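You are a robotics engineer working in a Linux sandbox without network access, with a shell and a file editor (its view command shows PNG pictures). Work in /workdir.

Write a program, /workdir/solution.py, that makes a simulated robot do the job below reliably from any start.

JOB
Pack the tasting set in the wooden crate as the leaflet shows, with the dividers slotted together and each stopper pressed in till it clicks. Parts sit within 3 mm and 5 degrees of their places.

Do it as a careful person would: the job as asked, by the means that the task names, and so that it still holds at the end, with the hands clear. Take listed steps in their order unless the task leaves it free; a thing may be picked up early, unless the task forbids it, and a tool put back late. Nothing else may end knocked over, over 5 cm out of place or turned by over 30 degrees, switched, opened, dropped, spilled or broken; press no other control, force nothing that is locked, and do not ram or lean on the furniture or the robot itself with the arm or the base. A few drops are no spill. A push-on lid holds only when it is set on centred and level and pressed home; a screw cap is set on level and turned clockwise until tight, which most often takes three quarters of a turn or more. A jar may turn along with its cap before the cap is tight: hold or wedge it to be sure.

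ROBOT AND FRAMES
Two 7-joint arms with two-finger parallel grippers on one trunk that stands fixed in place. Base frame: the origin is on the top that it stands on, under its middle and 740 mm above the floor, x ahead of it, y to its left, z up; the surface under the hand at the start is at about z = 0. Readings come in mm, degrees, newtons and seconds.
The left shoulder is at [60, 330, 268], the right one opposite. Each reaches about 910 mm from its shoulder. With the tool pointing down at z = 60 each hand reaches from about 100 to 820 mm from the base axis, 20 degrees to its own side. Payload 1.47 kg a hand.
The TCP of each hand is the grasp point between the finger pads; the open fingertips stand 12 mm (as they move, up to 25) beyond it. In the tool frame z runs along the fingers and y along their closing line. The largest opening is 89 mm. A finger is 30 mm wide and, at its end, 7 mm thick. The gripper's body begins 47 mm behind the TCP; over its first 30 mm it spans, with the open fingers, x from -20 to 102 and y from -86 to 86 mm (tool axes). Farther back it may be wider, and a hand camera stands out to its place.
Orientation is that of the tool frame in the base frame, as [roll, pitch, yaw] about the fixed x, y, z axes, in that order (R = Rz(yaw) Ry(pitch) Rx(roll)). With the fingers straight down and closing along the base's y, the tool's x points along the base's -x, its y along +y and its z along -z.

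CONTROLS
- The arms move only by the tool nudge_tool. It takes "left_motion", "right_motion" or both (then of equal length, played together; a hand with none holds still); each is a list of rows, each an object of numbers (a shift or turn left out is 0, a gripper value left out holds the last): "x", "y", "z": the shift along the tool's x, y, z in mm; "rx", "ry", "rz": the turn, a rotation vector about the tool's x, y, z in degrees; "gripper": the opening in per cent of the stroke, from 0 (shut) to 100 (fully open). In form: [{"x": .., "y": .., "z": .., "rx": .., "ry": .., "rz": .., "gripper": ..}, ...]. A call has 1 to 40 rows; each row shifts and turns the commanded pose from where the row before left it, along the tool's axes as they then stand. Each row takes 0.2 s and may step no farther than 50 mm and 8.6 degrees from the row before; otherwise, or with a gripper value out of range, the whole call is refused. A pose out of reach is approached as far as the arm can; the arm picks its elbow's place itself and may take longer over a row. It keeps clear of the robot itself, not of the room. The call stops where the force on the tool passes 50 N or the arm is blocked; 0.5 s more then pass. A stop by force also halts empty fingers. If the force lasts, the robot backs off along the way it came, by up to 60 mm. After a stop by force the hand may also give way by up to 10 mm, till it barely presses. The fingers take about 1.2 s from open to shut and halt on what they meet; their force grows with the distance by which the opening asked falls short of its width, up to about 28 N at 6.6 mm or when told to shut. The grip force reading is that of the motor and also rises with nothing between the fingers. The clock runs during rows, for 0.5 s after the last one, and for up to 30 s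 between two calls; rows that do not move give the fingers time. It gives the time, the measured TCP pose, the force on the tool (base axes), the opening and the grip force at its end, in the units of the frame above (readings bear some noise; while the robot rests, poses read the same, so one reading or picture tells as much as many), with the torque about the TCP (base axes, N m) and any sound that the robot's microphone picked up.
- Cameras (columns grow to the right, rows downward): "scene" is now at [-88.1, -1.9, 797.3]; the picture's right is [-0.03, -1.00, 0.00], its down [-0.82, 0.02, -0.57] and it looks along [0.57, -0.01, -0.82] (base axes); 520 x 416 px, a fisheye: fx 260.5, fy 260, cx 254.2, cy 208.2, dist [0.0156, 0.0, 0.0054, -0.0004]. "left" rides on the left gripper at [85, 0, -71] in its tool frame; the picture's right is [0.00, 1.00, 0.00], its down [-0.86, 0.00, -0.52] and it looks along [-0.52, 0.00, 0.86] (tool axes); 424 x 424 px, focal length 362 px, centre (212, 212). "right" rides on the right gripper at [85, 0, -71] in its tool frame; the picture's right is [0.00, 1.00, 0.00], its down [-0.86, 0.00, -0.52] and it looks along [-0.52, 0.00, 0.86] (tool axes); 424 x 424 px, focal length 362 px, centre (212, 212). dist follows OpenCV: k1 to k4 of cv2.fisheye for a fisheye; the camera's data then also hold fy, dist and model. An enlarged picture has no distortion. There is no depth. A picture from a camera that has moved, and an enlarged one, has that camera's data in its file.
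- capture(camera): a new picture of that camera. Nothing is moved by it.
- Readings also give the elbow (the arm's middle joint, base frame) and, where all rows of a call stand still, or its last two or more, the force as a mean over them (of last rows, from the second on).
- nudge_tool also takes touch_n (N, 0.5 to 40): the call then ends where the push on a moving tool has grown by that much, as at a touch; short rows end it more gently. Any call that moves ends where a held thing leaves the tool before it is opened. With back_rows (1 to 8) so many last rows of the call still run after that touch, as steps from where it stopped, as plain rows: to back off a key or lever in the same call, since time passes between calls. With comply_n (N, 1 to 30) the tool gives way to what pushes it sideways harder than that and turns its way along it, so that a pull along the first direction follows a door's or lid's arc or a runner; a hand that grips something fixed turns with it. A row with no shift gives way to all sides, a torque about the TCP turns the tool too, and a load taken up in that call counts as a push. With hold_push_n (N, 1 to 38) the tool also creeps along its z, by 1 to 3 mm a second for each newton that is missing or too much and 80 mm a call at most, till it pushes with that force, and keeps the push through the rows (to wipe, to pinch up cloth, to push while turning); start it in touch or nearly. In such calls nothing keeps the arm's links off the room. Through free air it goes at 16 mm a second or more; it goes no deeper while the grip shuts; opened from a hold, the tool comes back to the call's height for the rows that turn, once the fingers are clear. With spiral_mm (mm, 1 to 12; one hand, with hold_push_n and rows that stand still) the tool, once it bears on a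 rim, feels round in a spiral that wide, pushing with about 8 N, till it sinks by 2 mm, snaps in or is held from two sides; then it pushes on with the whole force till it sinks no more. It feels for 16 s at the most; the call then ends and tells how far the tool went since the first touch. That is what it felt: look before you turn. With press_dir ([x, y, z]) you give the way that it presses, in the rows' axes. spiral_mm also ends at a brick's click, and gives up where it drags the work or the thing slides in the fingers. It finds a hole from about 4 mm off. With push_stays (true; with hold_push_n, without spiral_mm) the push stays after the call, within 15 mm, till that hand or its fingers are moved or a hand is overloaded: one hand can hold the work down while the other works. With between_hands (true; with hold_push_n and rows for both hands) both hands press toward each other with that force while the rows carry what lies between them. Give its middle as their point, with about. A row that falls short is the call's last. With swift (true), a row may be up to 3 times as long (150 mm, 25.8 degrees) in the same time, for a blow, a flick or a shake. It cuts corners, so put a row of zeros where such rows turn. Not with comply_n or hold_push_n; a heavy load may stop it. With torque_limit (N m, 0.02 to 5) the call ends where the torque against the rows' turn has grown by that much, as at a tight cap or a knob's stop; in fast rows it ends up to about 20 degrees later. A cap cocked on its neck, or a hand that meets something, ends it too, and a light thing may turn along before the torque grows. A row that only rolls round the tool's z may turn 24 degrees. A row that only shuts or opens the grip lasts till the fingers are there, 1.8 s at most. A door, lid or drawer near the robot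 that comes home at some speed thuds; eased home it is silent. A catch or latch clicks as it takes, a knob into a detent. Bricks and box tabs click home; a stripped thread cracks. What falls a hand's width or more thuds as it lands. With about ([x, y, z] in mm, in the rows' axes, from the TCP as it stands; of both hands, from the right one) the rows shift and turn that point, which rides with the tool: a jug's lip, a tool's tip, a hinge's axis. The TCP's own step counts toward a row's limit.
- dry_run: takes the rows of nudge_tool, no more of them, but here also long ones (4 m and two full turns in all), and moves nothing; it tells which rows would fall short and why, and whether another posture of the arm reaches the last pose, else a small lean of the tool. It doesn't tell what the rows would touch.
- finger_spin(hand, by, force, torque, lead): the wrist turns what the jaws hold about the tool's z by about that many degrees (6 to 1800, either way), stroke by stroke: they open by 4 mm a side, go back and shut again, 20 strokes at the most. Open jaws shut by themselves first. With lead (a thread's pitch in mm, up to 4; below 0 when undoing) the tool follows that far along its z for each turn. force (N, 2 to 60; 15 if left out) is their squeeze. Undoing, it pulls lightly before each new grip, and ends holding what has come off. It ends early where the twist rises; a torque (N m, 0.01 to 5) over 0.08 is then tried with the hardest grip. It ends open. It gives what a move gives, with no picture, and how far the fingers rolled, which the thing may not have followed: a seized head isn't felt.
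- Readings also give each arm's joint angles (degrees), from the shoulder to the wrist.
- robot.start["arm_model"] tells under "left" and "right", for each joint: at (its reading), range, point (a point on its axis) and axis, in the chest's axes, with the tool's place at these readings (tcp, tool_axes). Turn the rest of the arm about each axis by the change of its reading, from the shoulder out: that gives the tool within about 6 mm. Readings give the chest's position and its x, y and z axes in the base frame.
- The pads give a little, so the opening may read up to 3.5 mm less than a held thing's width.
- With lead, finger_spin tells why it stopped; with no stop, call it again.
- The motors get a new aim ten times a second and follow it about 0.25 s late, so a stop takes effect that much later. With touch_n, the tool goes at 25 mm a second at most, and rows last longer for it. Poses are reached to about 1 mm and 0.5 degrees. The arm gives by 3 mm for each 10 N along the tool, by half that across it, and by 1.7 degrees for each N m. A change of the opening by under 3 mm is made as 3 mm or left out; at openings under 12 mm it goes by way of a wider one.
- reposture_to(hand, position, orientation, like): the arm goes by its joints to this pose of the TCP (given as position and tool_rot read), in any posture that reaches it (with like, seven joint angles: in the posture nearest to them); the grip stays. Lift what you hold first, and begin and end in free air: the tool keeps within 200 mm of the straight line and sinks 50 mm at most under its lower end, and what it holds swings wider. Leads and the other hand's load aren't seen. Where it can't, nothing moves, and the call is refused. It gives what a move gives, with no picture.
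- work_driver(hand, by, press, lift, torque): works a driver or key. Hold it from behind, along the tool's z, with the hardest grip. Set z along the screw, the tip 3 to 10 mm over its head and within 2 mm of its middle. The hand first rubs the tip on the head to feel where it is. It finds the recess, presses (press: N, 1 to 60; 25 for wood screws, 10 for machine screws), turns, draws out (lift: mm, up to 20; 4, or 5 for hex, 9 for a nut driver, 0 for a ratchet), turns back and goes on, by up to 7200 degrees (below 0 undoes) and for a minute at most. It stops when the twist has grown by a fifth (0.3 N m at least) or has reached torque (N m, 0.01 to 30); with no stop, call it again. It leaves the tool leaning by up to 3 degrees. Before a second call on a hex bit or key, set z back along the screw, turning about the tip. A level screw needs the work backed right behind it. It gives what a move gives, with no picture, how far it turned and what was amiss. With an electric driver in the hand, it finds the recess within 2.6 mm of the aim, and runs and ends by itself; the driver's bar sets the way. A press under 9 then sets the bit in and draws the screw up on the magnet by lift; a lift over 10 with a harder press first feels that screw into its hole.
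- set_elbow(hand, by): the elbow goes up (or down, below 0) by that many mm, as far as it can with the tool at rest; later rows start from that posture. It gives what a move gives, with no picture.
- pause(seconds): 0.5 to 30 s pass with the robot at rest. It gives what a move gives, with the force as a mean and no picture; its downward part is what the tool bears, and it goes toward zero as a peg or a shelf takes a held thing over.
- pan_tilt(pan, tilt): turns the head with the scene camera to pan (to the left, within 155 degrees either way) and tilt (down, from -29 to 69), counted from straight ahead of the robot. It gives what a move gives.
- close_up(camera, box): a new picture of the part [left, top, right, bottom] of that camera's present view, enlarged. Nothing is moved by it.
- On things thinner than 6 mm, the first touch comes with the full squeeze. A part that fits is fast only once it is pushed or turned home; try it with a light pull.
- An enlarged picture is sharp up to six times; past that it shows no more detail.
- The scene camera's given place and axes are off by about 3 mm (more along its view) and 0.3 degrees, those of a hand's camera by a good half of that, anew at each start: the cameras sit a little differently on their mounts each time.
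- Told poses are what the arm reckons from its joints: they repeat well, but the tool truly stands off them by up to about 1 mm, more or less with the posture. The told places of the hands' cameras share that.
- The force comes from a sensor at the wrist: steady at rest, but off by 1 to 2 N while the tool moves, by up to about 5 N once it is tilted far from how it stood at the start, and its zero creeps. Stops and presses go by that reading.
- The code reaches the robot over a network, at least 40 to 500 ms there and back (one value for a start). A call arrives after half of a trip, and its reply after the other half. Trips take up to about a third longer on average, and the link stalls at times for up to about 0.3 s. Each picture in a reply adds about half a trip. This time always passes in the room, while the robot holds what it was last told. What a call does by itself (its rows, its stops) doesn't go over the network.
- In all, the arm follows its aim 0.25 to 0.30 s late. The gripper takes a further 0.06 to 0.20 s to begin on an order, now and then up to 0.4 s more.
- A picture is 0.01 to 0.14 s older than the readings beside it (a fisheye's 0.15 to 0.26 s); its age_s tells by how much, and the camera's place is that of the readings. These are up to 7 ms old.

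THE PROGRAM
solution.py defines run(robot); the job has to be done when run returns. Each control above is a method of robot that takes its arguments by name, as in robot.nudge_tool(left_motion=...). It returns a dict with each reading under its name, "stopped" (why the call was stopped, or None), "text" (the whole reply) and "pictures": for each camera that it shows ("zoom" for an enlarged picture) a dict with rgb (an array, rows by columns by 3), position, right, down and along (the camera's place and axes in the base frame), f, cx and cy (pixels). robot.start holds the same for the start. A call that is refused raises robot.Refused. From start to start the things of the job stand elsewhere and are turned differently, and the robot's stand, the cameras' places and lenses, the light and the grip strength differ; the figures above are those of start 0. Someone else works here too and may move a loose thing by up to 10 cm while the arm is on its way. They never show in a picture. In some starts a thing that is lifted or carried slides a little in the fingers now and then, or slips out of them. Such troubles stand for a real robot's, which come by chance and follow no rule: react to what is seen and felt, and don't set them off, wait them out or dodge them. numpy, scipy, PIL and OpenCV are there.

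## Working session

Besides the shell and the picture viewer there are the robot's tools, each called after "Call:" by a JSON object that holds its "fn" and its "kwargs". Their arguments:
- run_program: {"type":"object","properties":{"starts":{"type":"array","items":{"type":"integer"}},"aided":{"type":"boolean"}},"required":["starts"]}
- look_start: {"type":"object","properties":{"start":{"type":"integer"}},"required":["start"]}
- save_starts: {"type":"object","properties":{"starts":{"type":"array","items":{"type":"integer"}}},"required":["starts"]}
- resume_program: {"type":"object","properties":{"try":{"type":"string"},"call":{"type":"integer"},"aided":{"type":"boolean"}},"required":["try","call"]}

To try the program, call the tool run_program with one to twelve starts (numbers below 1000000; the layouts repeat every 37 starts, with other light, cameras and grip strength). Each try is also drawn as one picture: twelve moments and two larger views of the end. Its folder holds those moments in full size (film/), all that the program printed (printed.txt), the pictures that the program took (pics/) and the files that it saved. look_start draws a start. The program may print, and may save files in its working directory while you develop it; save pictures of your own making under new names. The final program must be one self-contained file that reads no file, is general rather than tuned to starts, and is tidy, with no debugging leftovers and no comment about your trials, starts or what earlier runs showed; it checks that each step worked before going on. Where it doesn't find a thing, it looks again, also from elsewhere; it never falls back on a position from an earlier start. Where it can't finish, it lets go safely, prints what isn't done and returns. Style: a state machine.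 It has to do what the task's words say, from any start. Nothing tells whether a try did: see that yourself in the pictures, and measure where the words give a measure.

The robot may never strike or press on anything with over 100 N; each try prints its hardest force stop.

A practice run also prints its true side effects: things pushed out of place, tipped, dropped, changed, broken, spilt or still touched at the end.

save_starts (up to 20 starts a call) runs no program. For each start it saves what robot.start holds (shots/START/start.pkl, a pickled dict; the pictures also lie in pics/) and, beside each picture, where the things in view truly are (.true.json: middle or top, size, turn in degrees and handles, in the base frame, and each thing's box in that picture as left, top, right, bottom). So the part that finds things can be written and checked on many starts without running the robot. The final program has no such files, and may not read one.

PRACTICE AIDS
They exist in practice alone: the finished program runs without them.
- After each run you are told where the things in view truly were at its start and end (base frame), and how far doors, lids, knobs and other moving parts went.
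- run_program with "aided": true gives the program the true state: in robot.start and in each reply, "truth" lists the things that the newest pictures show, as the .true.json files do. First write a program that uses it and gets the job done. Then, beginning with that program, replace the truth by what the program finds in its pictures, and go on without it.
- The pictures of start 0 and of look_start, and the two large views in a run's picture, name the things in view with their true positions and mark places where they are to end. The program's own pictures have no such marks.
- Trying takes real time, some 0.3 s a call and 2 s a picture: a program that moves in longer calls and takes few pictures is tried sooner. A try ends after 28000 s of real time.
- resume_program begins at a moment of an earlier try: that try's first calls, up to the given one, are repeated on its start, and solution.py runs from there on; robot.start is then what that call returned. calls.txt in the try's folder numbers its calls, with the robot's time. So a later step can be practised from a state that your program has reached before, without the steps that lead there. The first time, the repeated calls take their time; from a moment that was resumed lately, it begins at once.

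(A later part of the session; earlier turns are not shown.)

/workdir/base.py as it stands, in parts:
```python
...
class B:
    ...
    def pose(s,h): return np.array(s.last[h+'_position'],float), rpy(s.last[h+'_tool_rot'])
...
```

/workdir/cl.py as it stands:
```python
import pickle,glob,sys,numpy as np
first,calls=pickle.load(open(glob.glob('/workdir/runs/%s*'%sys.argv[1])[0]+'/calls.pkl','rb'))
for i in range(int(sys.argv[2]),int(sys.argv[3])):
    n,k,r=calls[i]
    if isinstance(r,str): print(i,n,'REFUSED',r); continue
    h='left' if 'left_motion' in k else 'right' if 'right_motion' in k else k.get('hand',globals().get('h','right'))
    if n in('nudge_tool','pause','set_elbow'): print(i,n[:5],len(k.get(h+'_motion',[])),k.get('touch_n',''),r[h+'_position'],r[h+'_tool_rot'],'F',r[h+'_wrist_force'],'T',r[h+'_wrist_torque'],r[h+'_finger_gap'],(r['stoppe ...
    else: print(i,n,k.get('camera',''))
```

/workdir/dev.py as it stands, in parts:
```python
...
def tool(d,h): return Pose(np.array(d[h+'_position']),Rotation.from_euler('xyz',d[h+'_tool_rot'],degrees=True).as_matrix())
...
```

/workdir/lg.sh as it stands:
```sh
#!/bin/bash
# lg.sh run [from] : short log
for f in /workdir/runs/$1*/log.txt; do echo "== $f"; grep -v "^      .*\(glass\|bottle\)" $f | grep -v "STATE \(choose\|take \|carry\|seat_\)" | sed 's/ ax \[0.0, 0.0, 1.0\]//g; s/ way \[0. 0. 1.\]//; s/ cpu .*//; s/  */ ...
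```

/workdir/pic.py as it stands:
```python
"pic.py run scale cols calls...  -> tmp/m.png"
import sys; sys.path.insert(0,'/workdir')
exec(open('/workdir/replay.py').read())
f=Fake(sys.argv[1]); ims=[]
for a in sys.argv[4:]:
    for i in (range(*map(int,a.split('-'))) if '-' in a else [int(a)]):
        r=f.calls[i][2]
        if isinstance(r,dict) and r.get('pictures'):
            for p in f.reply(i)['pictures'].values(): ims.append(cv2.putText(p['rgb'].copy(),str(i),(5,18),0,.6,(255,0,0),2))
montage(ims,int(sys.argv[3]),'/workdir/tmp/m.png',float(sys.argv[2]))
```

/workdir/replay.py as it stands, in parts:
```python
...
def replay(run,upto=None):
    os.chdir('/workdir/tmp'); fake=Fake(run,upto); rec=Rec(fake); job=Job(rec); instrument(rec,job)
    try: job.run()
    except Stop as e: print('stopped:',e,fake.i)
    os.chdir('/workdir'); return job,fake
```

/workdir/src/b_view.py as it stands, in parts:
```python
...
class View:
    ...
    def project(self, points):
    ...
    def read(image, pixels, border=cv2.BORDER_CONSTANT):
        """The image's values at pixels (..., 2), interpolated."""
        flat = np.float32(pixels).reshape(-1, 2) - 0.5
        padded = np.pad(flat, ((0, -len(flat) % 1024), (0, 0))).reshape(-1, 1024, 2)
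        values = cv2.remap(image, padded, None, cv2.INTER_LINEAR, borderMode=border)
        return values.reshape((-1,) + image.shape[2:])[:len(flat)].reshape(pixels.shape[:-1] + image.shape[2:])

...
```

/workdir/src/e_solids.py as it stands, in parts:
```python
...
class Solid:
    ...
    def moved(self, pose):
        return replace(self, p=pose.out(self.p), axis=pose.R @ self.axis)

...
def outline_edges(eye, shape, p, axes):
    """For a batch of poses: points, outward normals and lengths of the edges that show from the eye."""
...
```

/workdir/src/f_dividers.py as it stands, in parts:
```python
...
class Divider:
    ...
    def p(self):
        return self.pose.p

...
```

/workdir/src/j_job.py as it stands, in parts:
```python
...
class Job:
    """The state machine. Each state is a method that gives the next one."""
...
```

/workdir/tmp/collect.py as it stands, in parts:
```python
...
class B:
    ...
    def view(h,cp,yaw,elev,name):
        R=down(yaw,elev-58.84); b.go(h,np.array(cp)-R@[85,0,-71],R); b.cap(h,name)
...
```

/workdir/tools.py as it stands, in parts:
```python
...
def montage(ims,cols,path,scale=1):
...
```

```bash
cd /workdir && W=170 ./lg.sh 021_start0 22 230 | grep -v "crate sight" 
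```

```text
== /workdir/runs/021_start0/log.txt
114/214 plan long divider [354.5 396.8 9. ] yaw -90.1 left b0 w3 c0/11/4 lean 0/0 to long divider [343.1 130. 63. ] yaw -90.1
121/222 div long divider [354.5 396.8 9. ] yaw -89.9 q0.45 err [-0.5 -1.2 -0.5] tilt 0
124/229 gap 2.7
127/232 held long divider [354. 396.7 77.8] yaw -90.1 err [ 0. -1.3 0.3] tilt 0
130/238 drift left [-39. -5. 36. -1. 18. 3. -15.] [ 35. -21. 0. 146. 0. 55. 125.]
132/238 held long divider [342.9 129.7 133. ] yaw -90.0 err [-0.1 -1.3 -0.5] tilt 0
137/250 lower 0.2 xy [ 0.6 -0.8] F [-0.6, 0.1, 1.0]
140/255 STATE tamp_divider
143/259 drift left [-39. -5. 38. -0. 18. 2. -14.] [ 35. -18. 0. 148. 0. 50. 125.]
144/261 gap 0.0
148/268 lower -0.3 xy [ 0.5 -0.3] F [-0.2, 0.0, 1.3]
150/270 plan long divider [394.5 397.1 9. ] yaw -90.1 left b0 w3 c0/7/1 lean 0/0 to long divider [286. 130. 63.] yaw -90.0
157/276 div long divider [394.4 397.4 9. ] yaw -89.9 q0.39 err [-0.6 -0.6 -0.5] tilt 0
161/284 gap 2.7
164/286 held long divider [395. 397.3 79.3] yaw -90.1 err [-0. -0.7 -0.2] tilt 0
171/294 held long divider [285.7 129.4 133.5] yaw -90.0 err [-0.3 -0.6 0. ] tilt 0
177/308 lower 0.1 xy [ 0.4 -0.8] F [-0.5, 0.0, 0.9]
181/314 STATE tamp_divider
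186/320 gap 0.0
190/327 lower -0.2 xy [ 0.2 -0.2] F [-0.5, 0.3, 1.5]
192/329 plan short divider [314.5 388.4 9. ] yaw -89.9 left b0 w3 c0/12/4 lean 0/0 to short divider [314.7 130. 63. ] yaw -0.2
198/334 div short divider [314.5 388.6 9. ] yaw -90.0 q0.46 err [-0.5 -1.4 -0.5] tilt 0
200/340 gap 2.7
203/342 held short divider [314.3 388.4 78.7] yaw -90.0 err [-0.7 -1.6 -0.8] tilt 0
209/349 held short divider [315.1 130.3 132.8] yaw 180.0 err [-1.9 0.3 -0.7] tilt 0
214/361 lower -0.2 xy [-0.6 -0.2] F [-0.3, -0.5, 1.3]
218/367 STATE tamp_divider
223/372 gap 0.0
228/380 lower -0.2 xy [ 0.5 -0.5] F [-0.2, -0.5, 1.4]
230/383 plan short divider [274.6 388.4 9. ] yaw -90.1 left b0 w3 c0/12/6 lean 0/0 to short divider [315.2 72.9 63. ] yaw -0.0
236/394 REPOSTURE left
242/398 div short divider [274.8 388.8 9. ] yaw -90.0 q0.42 err [-0.2 -1.2 -0.5] tilt 0
244/403 gap 2.7
247/406 held short divider [274.8 388.9 79.3] yaw -90.0 err [-0.2 -1.1 -0.2] tilt 0
254/416 held short divider [315.8 72.6 132.4] yaw 179.8 err [-1.2 -0.4 -0.1] tilt 0
260/429 lower 0.1 xy [-0.3 1.1] F [-0.3, -0.1, 0.8]
263/434 STATE tamp_divider
268/442 gap 0.0
272/449 lower 0.5 xy [ 0.8 -1.2] F [0.3, -0.2, 1.3]
275/452 plan short divider [235. 388.5 9. ] yaw -90.2 left b0 w3 c0/11/3 lean 0/0 to short divider [315.2 186.5 63. ] yaw -0.0
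282/462 div short divider [234.9 388.4 9. ] yaw -90.1 q0.38 err [-0.1 -1.6 -0.5] tilt 0
284/468 gap 2.7
287/470 held short divider [234.3 388.8 79.5] yaw -90.4 err [-0.7 -1.2 0. ] tilt 0
294/479 held short divider [314.5 187.1 132.9] yaw -179.9 err [-2.5 0.1 -0.6] tilt 0
299/491 lower -0.1 xy [-0.7 0. ] F [-0.4, -0.2, 0.7]
304/498 STATE tamp_divider
309/503 gap 0.0
313/510 lower 0.4 xy [-0.1 -1.1] F [-1.0, 0.1, 1.4]
315/513 plan orange bottle [ 231.8 -248.3 56.5] right b-15 w23 c1/7/6 lean 15/15 to orange bottle [258.2 215.6 63.5]
315/513 NO ROUTE [315.4 186.8 153.7] [-130. 750. 330.]
318/520 REPOSTURE left
322/531 REPOSTURE left
328/540 fit track orange bottle [ 231.4 -249.7 56.5] moved [-0.4 -1.3 0. ] 0deg q0.45 err [-0.6 -0.7 -0.5] tilt 0
332/548 gap 22.5
337/552 fit sight_grasp orange bottle [ 227.7 -250.8 126.7] ax [-0.02, -0.01, 1.0] moved [-2.3 -0.7 -0.2] 1deg q0.46 err [-2.3 -1.8 -0.3] tilt 1
337/552 fit sight_grasp orange bottle [ 219. -255.7 120.8] ax [-0.21, -0.12, 0.97] moved [-11. -5.6 -6.1] 14deg q0.43 err [-11. -6.7 -6.2] tilt 1
337/552 held orange bottle [ 227.7 -250.8 126.7] ax [-0.02, -0.01, 1.0] err [-2.3 -1.8 -0.3] tilt 1
343/561 fit sight_grasp orange bottle [255.5 214.2 131.9] ax [0.01, -0.02, 1.0] moved [-2.4 -1.6 -2.3] 1deg q0.41 err [-5.5 -2.8 -3.1] tilt 1
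343/561 fit sight_grasp orange bottle [248. 209.8 127.1] ax [-0.14, -0.1, 0.99] moved [-9.9 -5.9 -7.1] 9deg q0.38 err [-13. -7.2 -7.9] tilt 1
343/561 held orange bottle [255.5 214.2 131.9] ax [0.01, -0.02, 1.0] err [-5.5 -2.8 -3.1] tilt 1
347/568 lower -3.2 xy [ 0.2 -0. ] F [0.1, 0.5, 0.8]
352/573 fit sight_packed orange bottle [264.2 218.7 62.5] moved [5.7 3.1 0. ] 0deg q0.46 err [ 1.2 0.7 -0.5] tilt 0
352/573 offset orange bottle [-3.2 5.7]
352/573 STATE set_again
352/573 plan orange bottle [264.2 218.7 62.5] right b0 w23 c0/3/3 lean 0/0 to orange bottle [258.4 215.5 63.5]
358/578 fit track orange bottle [264.3 218.6 62.5] moved [ 0.2 -0.1 0. ] 0deg q0.50 err [ 1.3 0.6 -0.5] tilt 0
361/584 gap 21.9
362/586 TROUBLE take stopped in row 5 (right hand): the held thing left the tool; the commanded pose is now the measured one
362/586 STATE recover
365/589 STATE survey
372/604 REPOSTURE right
374/604 crate find_crate [315. 129.8] -90.0 q0.70 [array([315., 130.])]
374/604 mat [305.3 129.7] q0.28
379/619 drift right [-19. -2. 11. 0. 10. 0. -12.] [-48. -49. 1. 137. -4. 87. 43.]
404/654 drift right [ 19. -2. -12. -0. -11. 0. 12.] [-21. -49. -1. 141. 4. 76. -22.]
405/654 crate survey [315. 130.4] -90.1 q0.66 [array([315., 130.])]
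405/654 STATE take_stock
405/654 identify 8 views; unseen [] 
 stopper [194.8 34.3 21. ] q0.38 
430/706 drift right [-34. 7. 46. -1. -25. 4. 14.] [70. 25. 0. 83. -1. 65. 11.]
436/718 identify 14 views; unseen [] 
 stopper [194.8 33.8 21. ] q0.43 
436/718 plan blue bottle [ 307.6 -263.5 56.5] right b0 w23 c0/3/1 lean 0/0 to blue bottle [372.2 215.8 63.5]
442/726 fit track blue bottle [ 309. -264.3 56.5] moved [ 1.5 -0.8 0. ] 0deg q0.55 err [ 0. -0.3 -0.5] tilt 0
446/734 gap 22.5
449/736 fit sight_grasp blue bottle [ 312.1 -264.3 122.2] ax [0.02, -0.01, 1.0] moved [ 3.1 0.7 -4.1] 1deg q0.45 err [ 3.1 0.7 -3.8] tilt 0
449/736 fit sight_grasp blue bottle [ 325.9 -264.8 106.5] ax [0.26, -0.0, 0.97] moved [ 16.9 0.2 -19.8] 15deg q0.36 err [ 16.9 0.2 -19.5] tilt 0
449/736 held blue bottle [ 312.1 -264.3 122.2] ax [0.02, -0.01, 1.0] err [ 3.1 0.7 -3.8] tilt 0
455/745 fit sight_grasp blue bottle [374.4 216.2 132. ] ax [-0.07, -0.0, 1.0] moved [ 1.8 -0.1 -2.2] 4deg q0.47 err [ 5.4 0.2 -7. ] tilt 1
455/745 fit sight_grasp blue bottle [380.4 216.2 120.2] ax [0.58, 0.02, 0.82] moved [ 7.9 -0.1 -14.1] 35deg q0.19 err [ 11.4 0.2 -18.8] tilt 1
455/745 held blue bottle [374.4 216.2 132. ] ax [-0.07, -0.0, 1.0] err [ 5.4 0.2 -7. ] tilt 1
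461/752 lower 36.2 xy [-0.5 -0.3] F [-0.2, 0.5, -0.6]
470/760 fit sight_grasp blue bottle [372. 215.6 131.3] ax [0.11, -0.01, 0.99] moved [-1. -0. -2.2] 6deg q0.42 err [ 4. 0.6 -9.7] tilt 5
470/760 fit sight_grasp blue bottle [380. 215.1 118.5] ax [0.61, -0.0, 0.79] moved [ 7. -0.5 -14.9] 38deg q0.23 err [ 12. 0.1 -22.5] tilt 5
470/760 held blue bottle [372. 215.6 131.3] ax [0.11, -0.01, 0.99] err [ 4. 0.6 -9.7] tilt 5
475/768 lower -3.8 xy [ 0.3 -0. ] F [-0.5, 0.5, -0.4]
482/775 fit sight_packed blue bottle [367.3 215.2 62.5] moved [-5.3 -0.4 0. ] 0deg q0.47 err [-0.7 0.2 -0.5] tilt 0
482/775 offset blue bottle [ 0.4 -5.3]
482/775 STATE set_again
482/775 plan blue bottle [367.3 215.2 62.5] right b0 w23 c0/0/0 lean 0/0 to blue bottle [372.6 215.6 63.5]
488/780 fit track blue bottle [367.5 215.1 62.5] moved [ 0.2 -0.1 0. ] 0deg q0.47 err [-0.5 0.1 -0.5] tilt 0
491/786 gap 21.9
494/789 fit sight_grasp blue bottle [370.9 215.1 127.5] ax [-0.09, 0.0, 1.0] moved [ 3.6 0. -4.5] 5deg q0.43 err [ 2.9 0.1 -4.5] tilt 0
494/789 fit sight_grasp blue bottle [381.2 214.9 109. ] ax [0.64, 0.0, 0.77] moved [ 13.9 -0.2 -23. ] 40deg q0.16 err [ 13.2 -0.1 -23. ] tilt 0
494/789 held blue bottle [370.9 215.1 127.5] ax [-0.09, 0.0, 1.0] err [ 2.9 0.1 -4.5] tilt 0
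499/794 fit sight_grasp blue bottle [374.4 215.6 131.5] ax [0.01, -0.0, 1.0] moved [ 1.6 0.2 -2.1] 1deg q0.51 err [ 4.4 0.6 -6.5] tilt 5
499/794 fit sight_grasp blue bottle [382. 215.2 116.1] ax [0.67, 0.0, 0.75] moved [ 9.3 -0.3 -17.5] 42deg q0.22 err [ 12. 0.2 -21.9] tilt 5
499/794 held blue bottle [374.4 215.6 131.5] ax [0.01, -0.0, 1.0] err [ 4.4 0.6 -6.5] tilt 5
504/799 lower 36.0 xy [ 0.2 -0.1] F [-0.2, 0.0, -0.3]
513/808 fit sight_grasp blue bottle [372.1 214.7 129.8] ax [0.12, -0.02, 0.99] moved [-0.7 0.1 -2.8] 7deg q0.41 err [ 4.1 0.7 -10.2] tilt 6
513/808 fit sight_grasp blue bottle [380.5 214.8 116.8] ax [0.64, -0.0, 0.77] moved [ 7.7 0.2 -15.9] 40deg q0.22 err [ 12.5 0.8 -23.2] tilt 6
513/808 held blue bottle [372.1 214.7 129.8] ax [0.12, -0.02, 0.99] err [ 4.1 0.7 -10.2] tilt 6
518/816 lower -4.2 xy [ 0.2 -0.7] F [-0.1, -0.1, -0.9]
523/820 fit sight_packed blue bottle [367.2 214.7 62.5] moved [-4.9 -1.1 0. ] 0deg q0.46 err [-0.8 -0.3 -0.5] tilt 0
523/820 offset blue bottle [ 1.1 -4.8]
523/820 STATE set_again
523/820 plan blue bottle [367.2 214.7 62.5] right b0 w23 c0/0/0 lean 0/0 to blue bottle [372. 215.8 63.5]
529/825 fit track blue bottle [367.4 214.6 62.5] moved [ 0.3 -0.1 0. ] 0deg q0.47 err [-0.6 -0.4 -0.5] tilt 0
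531/831 gap 21.6
535/834 fit sight_grasp blue bottle [368.1 214.2 128.6] ax [-0.04, -0.02, 1.0] moved [ 1.2 -0.2 -3.8] 3deg q0.38 err [ 1.1 0.2 -3.4] tilt 0
535/834 fit sight_grasp blue bottle [381.2 214.3 108.2] ax [0.62, 0.0, 0.79] moved [ 14.4 -0.1 -24.2] 38deg q0.16 err [ 14.2 0.3 -23.8] tilt 0
535/834 held blue bottle [368.1 214.2 128.6] ax [-0.04, -0.02, 1.0] err [ 1.1 0.2 -3.4] tilt 0
540/839 fit sight_grasp blue bottle [373.6 215.9 130.6] ax [0.03, 0.0, 1.0] moved [ 2.2 0.2 -3.4] 2deg q0.40 err [ 2.6 -0.1 -7.4] tilt 3
540/839 fit sight_grasp blue bottle [380.7 215.3 114.8] ax [0.63, 0.0, 0.78] moved [ 9.3 -0.3 -19.2] 39deg q0.19 err [ 9.7 -0.7 -23.2] tilt 3
540/839 held blue bottle [373.6 215.9 130.6] ax [0.03, 0.0, 1.0] err [ 2.6 -0.1 -7.4] tilt 3
544/845 lower -2.6 xy [-0.6 -0.4] F [-0.2, 0.2, -0.9]
549/850 fit sight_packed blue bottle [365.1 216.2 62.5] moved [-7.6 0.5 0. ] 0deg q0.35 err [-3.9 2.2 -0.5] tilt 0
549/850 offset blue bottle [-0.5 -7.6]
549/850 plan green bottle [ 382.3 -264.6 56.5] right b0 w23 c0/3/0 lean 0/0 to green bottle [315.7 215.9 63.5]
554/856 fit track green bottle [ 382.8 -264.1 56.5] moved [0.4 0.4 0. ] 0deg q0.58 err [-0.2 -0.1 -0.5] tilt 0
556/862 gap 21.9
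559/864 fit sight_grasp green bottle [ 384.9 -264.1 123.4] ax [0.01, -0.01, 1.0] moved [ 2.3 0.2 -3.1] 1deg q0.52 err [ 1.9 -0.1 -3.6] tilt 1
559/864 fit sight_grasp green bottle [ 401.1 -264.5 104.9] ax [0.29, -0.01, 0.96] moved [ 18.4 -0.2 -21.6] 16deg q0.39 err [ 18.1 -0.5 -22.1] tilt 1
559/864 held green bottle [ 384.9 -264.1 123.4] ax [0.01, -0.01, 1.0] err [ 1.9 -0.1 -3.6] tilt 1
564/872 fit sight_grasp green bottle [317.6 216.2 132.6] moved [ 2.5 -0. -1.1] 0deg q0.34 err [ 4.6 0.2 -4.4] tilt 0
564/872 fit sight_grasp green bottle [326. 216. 113.5] ax [0.76, -0.01, 0.65] moved [ 10.9 -0.2 -20.2] 49deg q0.23 err [ 13. -0. -23.5] tilt 0
564/872 held green bottle [317.6 216.2 132.6] err [ 4.6 0.2 -4.4] tilt 0
568/879 lower -4.2 xy [ 0.5 -0.5] F [-0.2, -0.1, -0.5]
575/886 fit sight_packed green bottle [311.2 215.1 62.5] moved [-4.2 -0.9 0. ] 0deg q0.41 err [ 0.2 0.1 -0.5] tilt 0
575/886 offset green bottle [ 0.9 -4.2]
575/886 STATE set_again
575/886 plan green bottle [311.2 215.1 62.5] right b0 w23 c0/0/0 lean 0/0 to green bottle [315.3 215.9 63.5]
580/890 fit track green bottle [310.9 215. 62.5] moved [-0.3 -0. 0. ] 0deg q0.42 err [-0.1 0. -0.5] tilt 0
585/898 gap 21.6
589/902 fit sight_grasp green bottle [311.8 214.3 128. ] ax [-0.06, 0.0, 1.0] moved [ 1.3 -0.1 -4.3] 3deg q0.39 err [ 0.8 0.3 -4. ] tilt 0
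589/902 fit sight_grasp green bottle [323.7 214.6 111.7] ax [0.61, -0.01, 0.79] moved [ 13.2 0.2 -20.6] 38deg q0.16 err [ 12.7 0.6 -20.3] tilt 0
589/902 held green bottle [311.8 214.3 128. ] ax [-0.06, 0.0, 1.0] err [ 0.8 0.3 -4. ] tilt 0
595/907 fit sight_grasp green bottle [316.6 215.8 131. ] ax [0.02, -0.0, 1.0] moved [ 1.6 0. -1.9] 1deg q0.46 err [ 2.6 -0.2 -6. ] tilt 3
595/907 fit sight_grasp green bottle [325.5 215.7 115.9] ax [0.65, -0.01, 0.76] moved [ 10.6 -0. -17. ] 40deg q0.21 err [ 11.5 -0.3 -21.1] tilt 3
595/907 held green bottle [316.6 215.8 131. ] ax [0.02, -0.0, 1.0] err [ 2.6 -0.2 -6. ] tilt 3
601/914 lower 37.6 xy [-0.2 0.1] F [-0.3, 0.3, -0.7]
611/922 fit sight_grasp green bottle [316.4 216.2 132.1] ax [0.03, -0.0, 1.0] moved [ 0.9 0.1 -1.6] 2deg q0.47 err [ 3.4 0.2 -7.9] tilt 3
611/922 fit sight_grasp green bottle [324.5 215.7 118.9] ax [0.64, -0.01, 0.77] moved [ 8.9 -0.4 -14.8] 40deg q0.23 err [ 11.5 -0.3 -21.1] tilt 3
611/922 held green bottle [316.4 216.2 132.1] ax [0.03, -0.0, 1.0] err [ 3.4 0.2 -7.9] tilt 3
617/929 lower 36.6 xy [0.6 0.3] F [-0.5, 0.0, 0.6]
625/936 fit sight_grasp green bottle [316.2 215.7 131.8] ax [0.03, 0.01, 1.0] moved [ 1.6 0.2 -2.2] 2deg q0.43 err [ 5.2 0.7 -10.2] tilt 1
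625/936 fit sight_grasp green bottle [322.2 215.3 122.2] ax [0.64, -0.01, 0.77] moved [ 7.6 -0.2 -11.7] 40deg q0.23 err [ 11.2 0.3 -19.8] tilt 1
625/936 held green bottle [316.2 215.7 131.8] ax [0.03, 0.01, 1.0] err [ 5.2 0.7 -10.2] tilt 1
631/943 lower 35.5 xy [-0.4 0.5] F [-0.3, 0.3, 0.2]
634/946 TROUBLE seat_solid the green bottle doesn't go in
634/946 STATE recover
639/955 STATE set_down
641/960 lower -3.6 xy [0.2 0. ] F [-0.4, 0.3, -1.1]
645/966 plan green bottle [ 500. -205. 47.5] right b0 w23 c0/3/1 lean 0/0 to green bottle [315.2 215.8 63.5]
651/970 fit track green bottle [ 491.7 -202.8 47.5] moved [-8.3 2.2 0. ] 0deg q0.53 err [-0.3 0.2 -0.5] tilt 0
655/978 gap 21.3
660/982 fit sight_grasp green bottle [ 494.2 -203. 113.9] ax [0.0, -0.01, 1.0] moved [ 2.7 -0.2 -2.9] 1deg q0.47 err [ 2.2 0. -3.1] tilt 0
660/982 fit sight_grasp green bottle [ 511.7 -203. 94.2] ax [0.31, 0.0, 0.95] moved [ 20.2 -0.2 -22.6] 18deg q0.34 err [ 19.7 0. -22.8] tilt 0
660/982 held green bottle [ 494.2 -203. 113.9] ax [0.0, -0.01, 1.0] err [ 2.2 0. -3.1] tilt 0
666/990 fit sight_grasp green bottle [318.5 215.9 131.5] ax [-0.01, 0.02, 1.0] moved [ 2.9 0.2 -1.4] 1deg q0.34 err [ 5.5 -0.1 -4.5] tilt 1
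666/990 fit sight_grasp green bottle [324.4 215.6 117.8] ax [0.62, -0.0, 0.78] moved [ 8.9 -0.1 -15.1] 39deg q0.21 err [ 11.4 -0.4 -18.2] tilt 1
666/990 held green bottle [318.5 215.9 131.5] ax [-0.01, 0.02, 1.0] err [ 5.5 -0.1 -4.5] tilt 1
671/996 lower 39.9 xy [0. 0.6] F [-0.4, 0.5, -0.9]
678/1002 fit sight_grasp green bottle [316.4 215.3 131.5] ax [0.03, -0.01, 1.0] moved [ 1.7 -0.2 -2.1] 1deg q0.32 err [ 6.4 0.3 -7.5] tilt 1
678/1002 fit sight_grasp green bottle [322.3 215.7 116. ] ax [0.66, -0.01, 0.75] moved [ 7.6 0.2 -17.6] 41deg q0.23 err [ 12.3 0.7 -23. ] tilt 1
678/1002 held green bottle [316.4 215.3 131.5] ax [0.03, -0.01, 1.0] err [ 6.4 0.3 -7.5] tilt 1
684/1009 lower 38.5 xy [-0.3 -0.1] F [-0.6, 0.2, 0.3]
691/1014 fit sight_grasp green bottle [315.8 215.8 131.6] ax [0.05, 0.01, 1.0] moved [ 1. -0. -1.9] 3deg q0.30 err [ 7.8 -0.2 -8.4] tilt 1
691/1014 fit sight_grasp green bottle [321.5 216. 116.9] ax [0.6, -0.01, 0.8] moved [ 6.8 0.2 -16.6] 37deg q0.23 err [ 13.5 -0. -23.1] tilt 1
691/1014 held green bottle [315.8 215.8 131.6] ax [0.05, 0.01, 1.0] err [ 7.8 -0.2 -8.4] tilt 1
696/1020 lower 38.2 xy [0.8 0.6] F [-0.7, 0.1, 0.1]
699/1024 TROUBLE seat_solid the green bottle doesn't go in
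699/1024 STATE recover
704/1032 STATE set_down
```

```bash
cd /workdir && cat dev.py | head -30; cat > ov.py <<'E'
"helpers: mounts(run) -> Eyes-like; overlay"
import sys; sys.path.insert(0,'/workdir')
exec(open('/workdir/replay.py').read())
def draw(view,solid,im,col,s):
    pts,n,l=outline_edges(view.pose.p,solid.shape,solid.p[None],solid.axis[None])
    for q,w in zip(view.project(pts[0]),l[0]):
        if w>0.2: cv2.circle(im,tuple(np.int32(q*s*4)),6,col,-1,cv2.LINE_AA,2)
def big(view,s): return cv2.resize(view.rgb,None,fx=s,fy=s,interpolation=cv2.INTER_CUBIC)
E
cat > tmp/o1.py <<'E'
exec(open('/workdir/ov.py').read())
ims=[]
orig=Job.sight_grasp
def sg(self,view):
    if isinstance(self.grasp.thing,Solid):
        s=self.grasp.thing.moved(self.arms.tool(self.hand)); im=big(view,2); draw(view,s,im,(255,0,0),2)
        orig(self,view); draw(view,self.grasp.thing.moved(self.arms.tool(self.hand)),im,(255,255,0),2); ims.append(im[150:750,124:724])
    else: orig(self,view)
Job.sight_grasp=sg
job,f=replay('021_start0',565)
montage([ims[i] for i in (0,2,-2)],3,'/workdir/tmp/m.png',1)
E
python3 tmp/o1.py
```

```text
import sys,glob,time; sys.path.insert(0,'/workdir')
from tools import *
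for _f in sorted(glob.glob('/workdir/src/*.py')): exec(compile(open(_f).read(),_f,'exec'))
np.set_printoptions(precision=1,suppress=True,linewidth=170)
def tool(d,h): return Pose(np.array(d[h+'_position']),Rotation.from_euler('xyz',d[h+'_tool_rot'],degrees=True).as_matrix())
def hide(v,st,own=None): hide_robot(v,{h:np.radians(st[h+'_joint angles']) for h in SIDE},{h:tool(st,h) for h in SIDE},{h:st[h+'_finger_gap'] for h in SIDE},own)
MOUNT=Pose(CAMERA_AT,turn(np.radians([-24.39,-24.39,87.58])))
def dataset(s):
    r='009_start%d'%s; V={}
    for h,names in (('right','ABCD'),('left','RK')):
        C={n:P(r,n) for n in names}; cast=np.median([colour_cast(c['rgb']) for c in C.values()],0)
        vs=[View(c,cast) for c in C.values()]
        for v in vs: v.pose=MOUNT
        sh,q=calibrate_mount(vs)
        for n,v in zip(names,vs):
            v.pose=tool(C[n]['state'],h)@MOUNT.shifted(sh); hide(v,C[n]['state'],h); V[n]=v
    cast=colour_cast(P(r,'SR')['rgb'])
    for n in ('SL','SR'):
        c=P(r,n); V[n]=View(c,cast); hide(V[n],c['state'])
    return V
def draw(v,pts,col=(255,0,0),im=None,k=2):
    if im is None:
        im=cv2.resize(v.rgb,None,fx=k,fy=k,interpolation=cv2.INTER_CUBIC); fr=cv2.resize(v.free,None,fx=k,fy=k)<.5; im[fr]=im[fr]//2+np.uint8([60,0,60])
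    for u in v.project(np.reshape(pts,(-1,3))):
        if abs(u).max()<1e4: cv2.circle(im,tuple((u*k).astype(int)),0 if k<2 else 1,col,-1)
    return im

_DS=None
def cached_dataset(s):
    global _DS
Trouble in state take: stopped in row 5 (right hand): the held thing left the tool; the commanded pose is now the measured one
stopped: end 565
```

View /workdir/tmp/m.png

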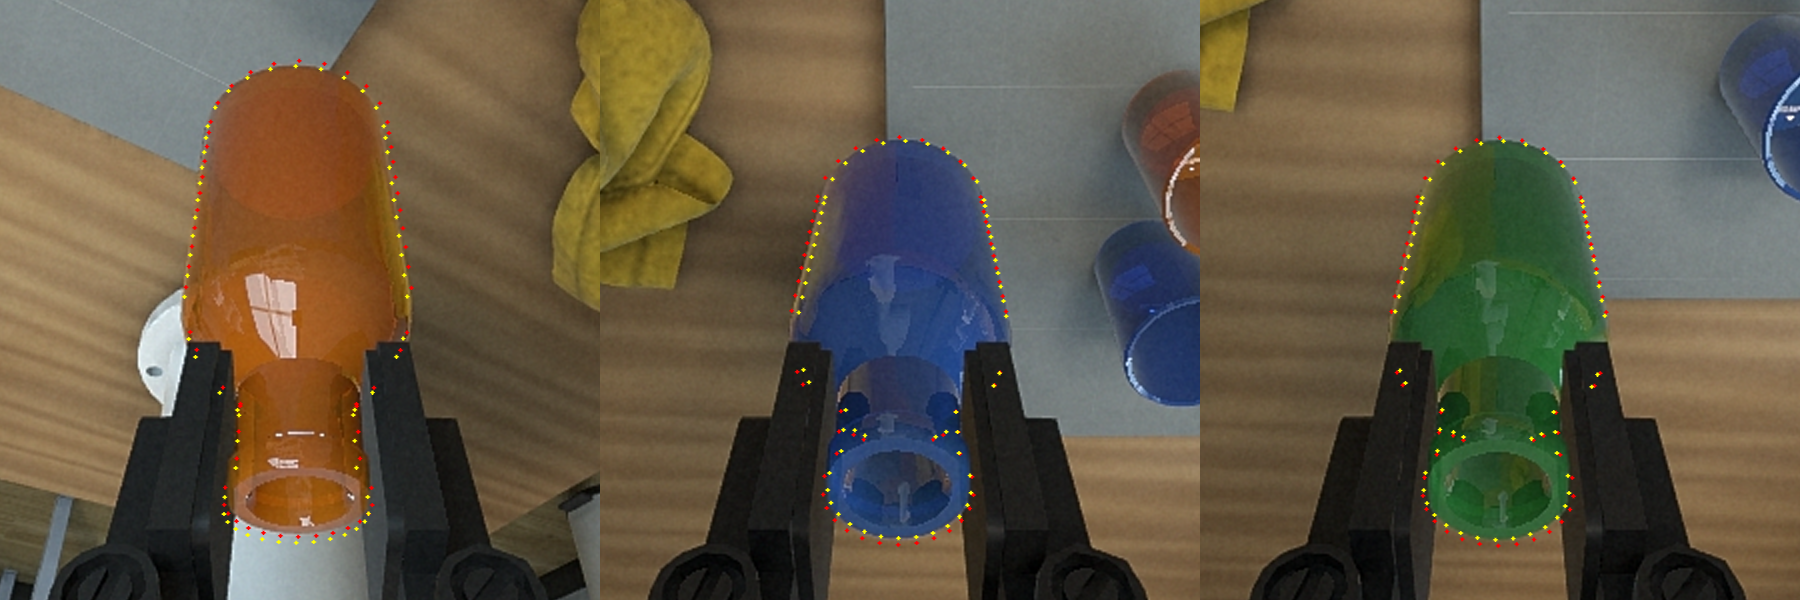

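```bash
cd /workdir && W=170 ./lg.sh 021_start0 252 230 | grep -v "crate sight" | grep -A200 "plan stopper" | head -70; echo; W=170 ./lg.sh 021_start1 1 400 | grep -v "crate sight" | grep -v "bottle" | cut -c1-150 | head -120
```

```text
780/1122 plan stopper [194.8 33.8 21. ] right b0 w24 c3/10/1 lean 0/0 to stopper [364.7 216.4 115. ]
786/1131 fit track stopper [194.5 33.8 21. ] moved [-0.3 -0. 0. ] 0deg q0.61 
790/1138 gap 24.0
795/1142 fit sight_grasp stopper [193.6 33.3 90. ] ax [-0.01, -0.02, 1.0] moved [-0.3 -0.9 -1.9] 1deg q0.67 
795/1142 fit sight_grasp stopper [193.4 33. 89.6] ax [-0.02, -0.02, 1.0] moved [-0.5 -1.1 -2.3] 2deg q0.67 
795/1142 held stopper [193.6 33.3 90. ] ax [-0.01, -0.02, 1.0] 
802/1149 fit sight_grasp stopper [364.5 216.2 184.4] ax [0.01, -0.02, 1.0] moved [-0.4 -0.2 -0.2] 1deg q0.52 
802/1149 fit sight_grasp stopper [364.6 216.1 184.3] ax [-0.02, -0.02, 1.0] moved [-0.2 -0.3 -0.3] 2deg q0.51 
802/1149 held stopper [364.5 216.2 184.4] ax [0.01, -0.02, 1.0] 
803/1149 fit sight_packed blue bottle [369.3 214.6 62.5] moved [ 4.6 -1.5 0. ] 0deg q0.70 err [ 0.3 0.6 -0.5] tilt 0
803/1149 offset blue bottle [ 1. -3.]
808/1159 lower -1.7 xy [0.7 0.4] F [-0.6, 0.5, 1.0]
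812/1164 STATE press_stopper
820/1169 fit press_stopper stopper [369. 213.6 110. ] moved [-0.3 -1. 0. ] 0deg q0.38 
821/1171 gap 0.0
827/1180 lower 0.2 xy [0.6 0.1] F [-0.8, 0.4, 0.6]
828/1181 shift [-0. -0. -2.5] [369.6 214. 146.1] F [-0.3 0.2 3.9] T [ -30. -140. 0.]
829/1182 shift [-0. -0.2 -2.5] [369.8 214.5 146.3] F [-1.4 -0.7 6.6] T [ -50. -110. 0.]
830/1183 shift [-0.1 -0.7 -2.5] [369.7 214.5 146.3] F [-0.9 -0.4 8.9] T [ -60. -100. 0.]
831/1184 shift [-0.1 -0.9 -2.5] [369.8 214.4 146.2] F [-1.2 -0.3 12.4] T [-70. -90. 0.]
832/1185 shift [-0.2 -0.9 -2.5] [369.8 214.1 146.1] F [-1.4 0.4 15.1] T [ -50. -120. 0.]
833/1186 shift [-0.2 -0.7 -2.5] [369.8 214.3 145.9] F [-1.4 -0.9 19. ] T [ -90. -110. 10.]
834/1187 ['heard: snap']
834/1187 shift [-0.3 -0.8 -2.5] [370. 213.5 144.8] F [-1.3 -0.6 20. ] T [-140. -50. 10.]
835/1189 shift [0.3 0.8 2.5] [369.2 213.5 145.9] F [-0.7 0.2 0. ] T [ -10. -140. 10.]
837/1192 plan stopper [137.7 57.2 12. ] right b0 w24 c0/4/1 lean 0/0 to stopper [311. 217. 115.]
843/1198 fit track stopper [136.7 56.6 12. ] moved [-1. -0.6 0. ] 0deg q0.64 
846/1204 gap 23.7
850/1207 fit sight_grasp stopper [135.1 55.3 78.8] ax [-0.02, -0.01, 1.0] moved [-1.6 -1.1 -2.6] 2deg q0.50 
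850/1207 fit sight_grasp stopper [133.9 54.4 77.3] ax [-0.01, 0.01, 1.0] moved [-2.8 -1.9 -4.1] 1deg q0.52 
850/1207 held stopper [135.1 55.3 78.8] ax [-0.02, -0.01, 1.0] 
858/1215 fit sight_grasp stopper [310.2 216.6 184.2] ax [0.03, 0.02, 1.0] moved [-0.7 -0.4 -0.5] 2deg q0.66 
858/1215 fit sight_grasp stopper [308.5 215.5 182.6] ax [0.08, 0.06, 1.0] moved [-2.4 -1.5 -2.1] 6deg q0.65 
858/1215 held stopper [310.2 216.6 184.2] ax [0.03, 0.02, 1.0] 
859/1215 fit sight_packed green bottle [311.5 217.8 62.5] moved [0.8 0.5 0. ] 0deg q0.70 err [ 0.5 0.8 -0.5] tilt 0
859/1215 offset green bottle [-1.8 -3.5]
865/1224 lower 8.4 xy [-0. -0.3] F [-0.7, 0.0, -0.2]
868/1228 STATE press_stopper
875/1232 fit press_stopper stopper [307.4 218.8 110. ] moved [-3.8 1.5 0. ] 0deg q0.22 
875/1232 TROUBLE press_stopper the stopper isn't on its bottle
875/1232 STATE recover
882/1248 REPOSTURE right

== /workdir/runs/021_start1/log.txt
0/0 STATE begin
6/19 REPOSTURE left
12/35 REPOSTURE right
12/35 STATE survey
17/38 crate find_crate [364.8 34. ] -90.1 q0.61 [array([365., 30.])]
17/38 mat [354.8 34.5] q0.32
53/103 crate survey [365.7 29.6] -90.2 q0.61 [array([365., 30.])]
53/103 STATE take_stock
53/103 identify 8 views; unseen [] 
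 stopper [178.8 -87. 12. ] q0.58 
 stopper [220.4 -99.9 21. ] q0.55 
 stopper [150.9 -41.8 12. ] q0.62 
70/146 drift right [-32. -4. 30. -0. 16. 0. -14.] [ 84. -25. 2. 149. -7. 61. -51.]
94/196 drift right [ 18. -1. -17. -1. -14. 4. 12.] [ 93. -45. 2. 163. -8. 60. -101.]
95/196 identify 17 views; unseen [] 
 stopper [178. -87.5 12. ] q0.52 
 stopper [ 219.8 -100.6 21. ] q0.53 
 stopper [150.2 -42.5 12. ] q0.50 
95/196 STATE find_rack
103/221 REPOSTURE right
110/236 drift left [-31. -4. 29. -1. 18. 3. -16.] [ 14. -32. -1. 151. 3. 60. -78.]
115/243 rack ['short divider [365.9 289.1 9. ] yaw -90.0', 'short divider [325.9 289.1 9. ] yaw -90.1', 'short divider [285.9 289.4 9. ] yaw -90.0', '
115/243 plan long divider [405.8 297.8 9. ] yaw -90.2 left b0 w3 c0/11/4 lean 0/0 to long divider [394.2 29.5 63. ] yaw -90.2
123/254 div long divider [406.1 296.9 9. ] yaw -90.0 q0.34 err [ 1.1 -1.1 -0.5] tilt 0
126/262 gap 2.9
129/265 held long divider [406.3 297.8 79.1] yaw 90.0 err [ 0.3 -1.2 0.6] tilt 0
134/272 held long divider [394.7 30.2 132.9] yaw 89.8 err [-0.3 -1.8 0.4] tilt 0
140/288 lower 0.4 xy [ 0. -0.3] F [0.0, -0.1, 0.5]
143/293 STATE tamp_divider
147/300 gap 0.0
151/309 lower 0.6 xy [ 0. -0.4] F [-0.3, 0.0, 1.1]
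155/314 plan long divider [445.7 297.9 9. ] yaw -90.2 left b0 w3 c0/7/1 lean 0/0 to long divider [337.3 29.8 63. ] yaw -90.1
162/321 div long divider [445.6 296.7 9. ] yaw -89.9 q0.27 err [ 0.6 -1.3 -0.5] tilt 0
165/329 gap 2.9
168/332 held long divider [445.4 296.5 78.7] yaw 90.1 err [ 0.4 -1.5 0.2] tilt 0
174/341 held long divider [337.4 29.6 132.9] yaw 89.7 err [ 0.4 -1.4 -0.6] tilt 0
179/355 lower 0.2 xy [0. 0.] F [-0.2, 0.0, 0.4]
183/361 STATE tamp_divider
187/368 gap 0.0
193/379 lower 0.6 xy [ 0. -0.5] F [0.1, -0.1, 1.0]
197/385 plan short divider [365.9 289.1 9. ] yaw -90.0 left b0 w3 c0/7/4 lean 0/0 to short divider [365.8 29.5 63. ] yaw -0.2
204/392 div short divider [366. 290. 9.] yaw -90.4 q0.38 err [ 1. -0. -0.5] tilt 0
207/400 gap 2.9
212/406 held short divider [366. 289.5 79.6] yaw 89.6 err [ 1. -0.5 0.1] tilt 0
217/412 held short divider [366.3 29.8 132.9] yaw -0.1 err [-0.7 -0.2 0.4] tilt 0
222/426 lower 0.2 xy [-0.3 -0.1] F [0.5, -0.1, 0.8]
226/433 STATE tamp_divider
230/439 gap 0.0
232/445 lower 0.1 xy [ 0.3 -1.4] F [-2.7, 0.2, 8.0]
235/449 plan short divider [325.9 289.1 9. ] yaw -90.1 left b0 w3 c0/13/0 lean 0/0 to short divider [366.2 -27.1 63. ] yaw -0.2
242/457 div short divider [325.8 289.7 9. ] yaw -90.3 q0.36 err [ 0.8 -0.3 -0.5] tilt 0
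244/464 gap 2.9
247/467 held short divider [325.9 289.6 78.6] yaw 89.8 err [-0.1 -0.4 0.1] tilt 0
253/475 held short divider [366.1 -27.4 133. ] yaw -0.2 err [ 0.1 -0.4 -0.5] tilt 0
259/490 lower -0.1 xy [-0.5 0.2] F [0.2, -0.1, 0.7]
262/496 STATE tamp_divider
266/502 gap 0.0
269/509 lower 0.4 xy [ 0.5 -1.2] F [-2.3, 0.6, 8.0]
273/515 plan short divider [285.9 289.4 9. ] yaw -90.0 left b0 w3 c0/11/6 lean 0/0 to short divider [366.8 86.8 63. ] yaw -0.2
279/537 REPOSTURE left
286/543 div short divider [286.1 289.5 9. ] yaw -89.8 q0.42 err [ 1.1 -0.5 -0.5] tilt 0
291/554 gap 2.9
295/558 held short divider [286.3 289.5 78.7] yaw -89.9 err [ 0.3 -0.5 0.2] tilt 0
301/567 held short divider [366.5 87.1 132.9] yaw 179.6 err [-0.5 0.1 -0.6] tilt 0
306/577 lower 41.4 xy [-0.1 0.1] F [-2.0, 0.0, 0.6]
307/578 shift [-0. -0. -4.] [366.5 86.9 100.3] F [-0.4 -0.3 0.5] T [50. 50. 10.]
308/580 shift [ 0. 0. 10.] [366.4 87.1 110. ] F [ 0.4 -0.1 -0.2] T [20. 60. 0.]
313/590 lower 42.6 xy [-0.6 0.3] F [-2.4, 0.6, 1.3]
314/591 shift [-0. -0. -4.] [367.1 86.5 104.6] F [-4.8 0.2 5.8] T [ 40. -200. 20.]
315/592 shift [ 0. 0. 10.] [368.7 86.5 111.6] F [ 0.5 0. -0.2] T [ 0. 80. 0.]
320/602 lower 40.8 xy [-1. 0.3] F [-2.0, -0.5, 0.4]
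321/604 shift [-0. -0. -4.] [367.3 84.2 99.4] F [ 0.1 0.4 -0.2] T [-60. 80. 0.]
322/605 shift [ 0. 0. 10.] [367.3 84.3 109.4] F [0.6 0.5 0. ] T [-70. 90. 0.]
328/616 lower 42.5 xy [-0.6 0.4] F [-2.2, 0.0, 1.0]
329/618 shift [-0. -0. -4.] [368.6 83.4 104.4] F [-5.8 1.1 7.1] T [ 20. -250. 50.]
330/619 shift [ 0. 0. 10.] [369.5 83.7 111. ] F [0.4 0.5 0.1] T [-70. 60. -10.]
338/627 held short divider [366.6 86.9 133.3] yaw 179.5 err [-0.4 -0.1 -0.2] tilt 0
344/638 lower 40.6 xy [-0.5 -0.8] F [-1.6, 0.4, -0.1]
345/639 shift [-0. -0. -4.] [369. 87.2 99.5] F [0.7 0.1 0.1] T [-10. 120. 10.]
346/640 shift [ 0. 0. 10.] [369.6 86.3 109.8] F [0.2 0.2 0. ] T [-20. 30. 0.]
351/655 lower 0.1 xy [0.2 0.4] F [0.2, 0.1, 0.8]
355/662 STATE tamp_divider
359/667 gap 0.0
364/676 lower 0.3 xy [ 0.2 -1.2] F [0.8, 0.3, 1.5]
366/679 NO ROUTE [369.2 87.6 154.3] [-130. 750. 330.]
369/686 REPOSTURE left
376/703 REPOSTURE left
385/721 gap 22.4
393/734 drift right [-35. 6. 44. 0. -18. -1. 12.] [55. 22. -1. 94. 12. 78. 36.]
400/742 lower 41.8 xy [ 0.6 -0.2] F [-0.3, 0.0, -1.0]
413/759 lower 40.8 xy [ 0.7 -0.8] F [-0.5, -0.1, 0.2]
427/778 lower 40.6 xy [1.1 0.2] F [-0.4, 0.1, -1.2]
429/781 STATE recover
434/793 STATE set_down
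436/798 lower -3.8 xy [0.1 0.2] F [-0.4, 0.3, -1.2]
450/821 gap 22.4
466/846 lower -3.5 xy [0.1 0.5] F [-0.2, 0.2, -0.6]
472/853 STATE set_again
480/866 gap 21.2
481/868 TROUBLE take stopped in row 5 (right hand): the held thing left the tool; the commanded pose is now the measured one
481/868 STATE recover
484/872 STATE survey
489/887 REPOSTURE right
491/887 crate find_crate [369.5 30.5] -91.0 q0.66 [array([368., 31.])]
491/887 mat [356.2 29.3] q0.39
525/948 crate survey [369.3 31.5] -90.9 q0.66 [array([368., 31.])]
525/948 STATE take_stock
525/948 identify 8 views; unseen [] 
534/967 gap 22.4
549/991 lower -4.2 xy [-0.2 0. ] F [0.0, 0.2, -0.6]
554/996 STATE set_again
561/1008 gap 21.2
575/1027 lower -4.6 xy [0.4 0.3] F [-0.1, 0.3, -0.5]
581/1034 STATE set_again
590/1048 gap 21.2
606/1070 lower -3.9 xy [ 0.2 -0.1] F [-0.1, 0.1, -0.5]
622/1095 gap 22.8
637/1117 lower 41.2 xy [-0.1 0.5] F [-0.4, 0.2, -0.4]
651/1134 lower 39.6 xy [0.3 0.2] F [-0.2, 0.2, -0.6]
```

```bash
cd /workdir && python3 pic.py 021_start0 1 4 785 793-795 800-803 818-820 856-859 873-875 && python3 cl.py 021_start0 803 812 && python3 cl.py 021_start0 859 868
```

```text
803 nudge 2  [366.7, 209.8, 213.4] [179.2, 2.1, 60.1] F [-0.5, 0.3, 0.0] T [-0.03, -0.11, 0.0] 24.0  
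804 nudge 8 4.0 [366.6, 209.7, 147.3] [179.3, 2.1, 60.1] F [-0.3, 0.5, 0.1] T [-0.07, -0.09, 0.02] 24.0  
805 nudge 8 4.0 [366.9, 210.4, 137.0] [179.3, 1.9, 60.1] F [-0.6, 0.3, 1.3] T [-0.06, -0.08, 0.02] 24.0 stopped in row 8 (right hand): the force on the tool changed by as muc 
806 pause 0  [366.9, 210.4, 137.0] [179.3, 1.9, 60.1] F [-0.6, 0.4, 1.0] T [-0.06, -0.09, 0.02] 24.0  
807 nudge 2  [366.9, 210.4, 137.0] [179.3, 1.9, 60.1] F [-0.6, 0.5, 1.0] T [-0.07, -0.1, 0.01] 24.0  
808 nudge 3  [366.9, 210.4, 136.9] [179.3, 1.9, 60.1] F [-0.4, 0.6, 0.4] T [-0.07, -0.11, 0.02] 29.7  
809 nudge 6  [365.5, 210.3, 214.2] [179.3, 1.8, 60.1] F [-0.3, 0.3, 0.3] T [-0.02, -0.1, 0.02] 29.7  
810 nudge 2  [366.4, 210.6, 213.9] [179.1, 2.3, 60.1] F [-0.4, 0.3, 0.1] T [-0.02, -0.11, 0.01] 29.7  
811 pause 0  [366.4, 210.6, 214.0] [179.1, 2.3, 60.1] F [-0.3, 0.3, 0.1] T [-0.02, -0.09, 0.0] 29.7  
859 nudge 2  [313.2, 218.1, 215.0] [-179.3, -0.7, 29.6] F [-0.3, 0.5, -0.1] T [-0.05, -0.08, 0.01] 23.7  
860 nudge 2  [315.0, 219.5, 215.0] [-179.8, -0.4, 29.6] F [-0.6, 0.7, 0.0] T [-0.08, -0.12, 0.01] 23.7  
861 nudge 8 4.0 [314.0, 219.7, 149.1] [-179.8, -0.4, 29.7] F [-0.2, 0.4, -0.2] T [-0.03, -0.07, 0.0] 23.7  
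862 nudge 8 4.0 [314.1, 219.9, 148.6] [-179.8, -0.4, 29.7] F [-1.0, 0.3, 0.5] T [-0.06, -0.17, 0.0] 23.7 stopped in row 3 (right hand): the force on the tool changed by as muc 
863 pause 0  [314.1, 218.7, 148.6] [-179.8, -0.4, 29.6] F [-0.6, 0.1, -0.4] T [0.02, -0.14, 0.0] 23.7  
864 nudge 2  [314.0, 218.8, 148.6] [-179.8, -0.4, 29.7] F [-0.7, 0.0, -0.2] T [0.02, -0.15, 0.0] 23.7  
865 nudge 3  [314.0, 218.8, 148.6] [-179.8, -0.4, 29.7] F [-0.7, 0.1, -0.4] T [0.01, -0.14, -0.01] 30.3  
866 nudge 5  [313.6, 219.5, 215.2] [-179.7, -0.4, 29.6] F [-0.6, 0.6, 0.0] T [-0.07, -0.13, -0.02] 30.3  
867 pause 0  [313.8, 219.4, 215.0] [-179.8, -0.4, 29.6] F [-0.6, 0.5, -0.2] T [-0.05, -0.13, -0.02] 30.3  
```

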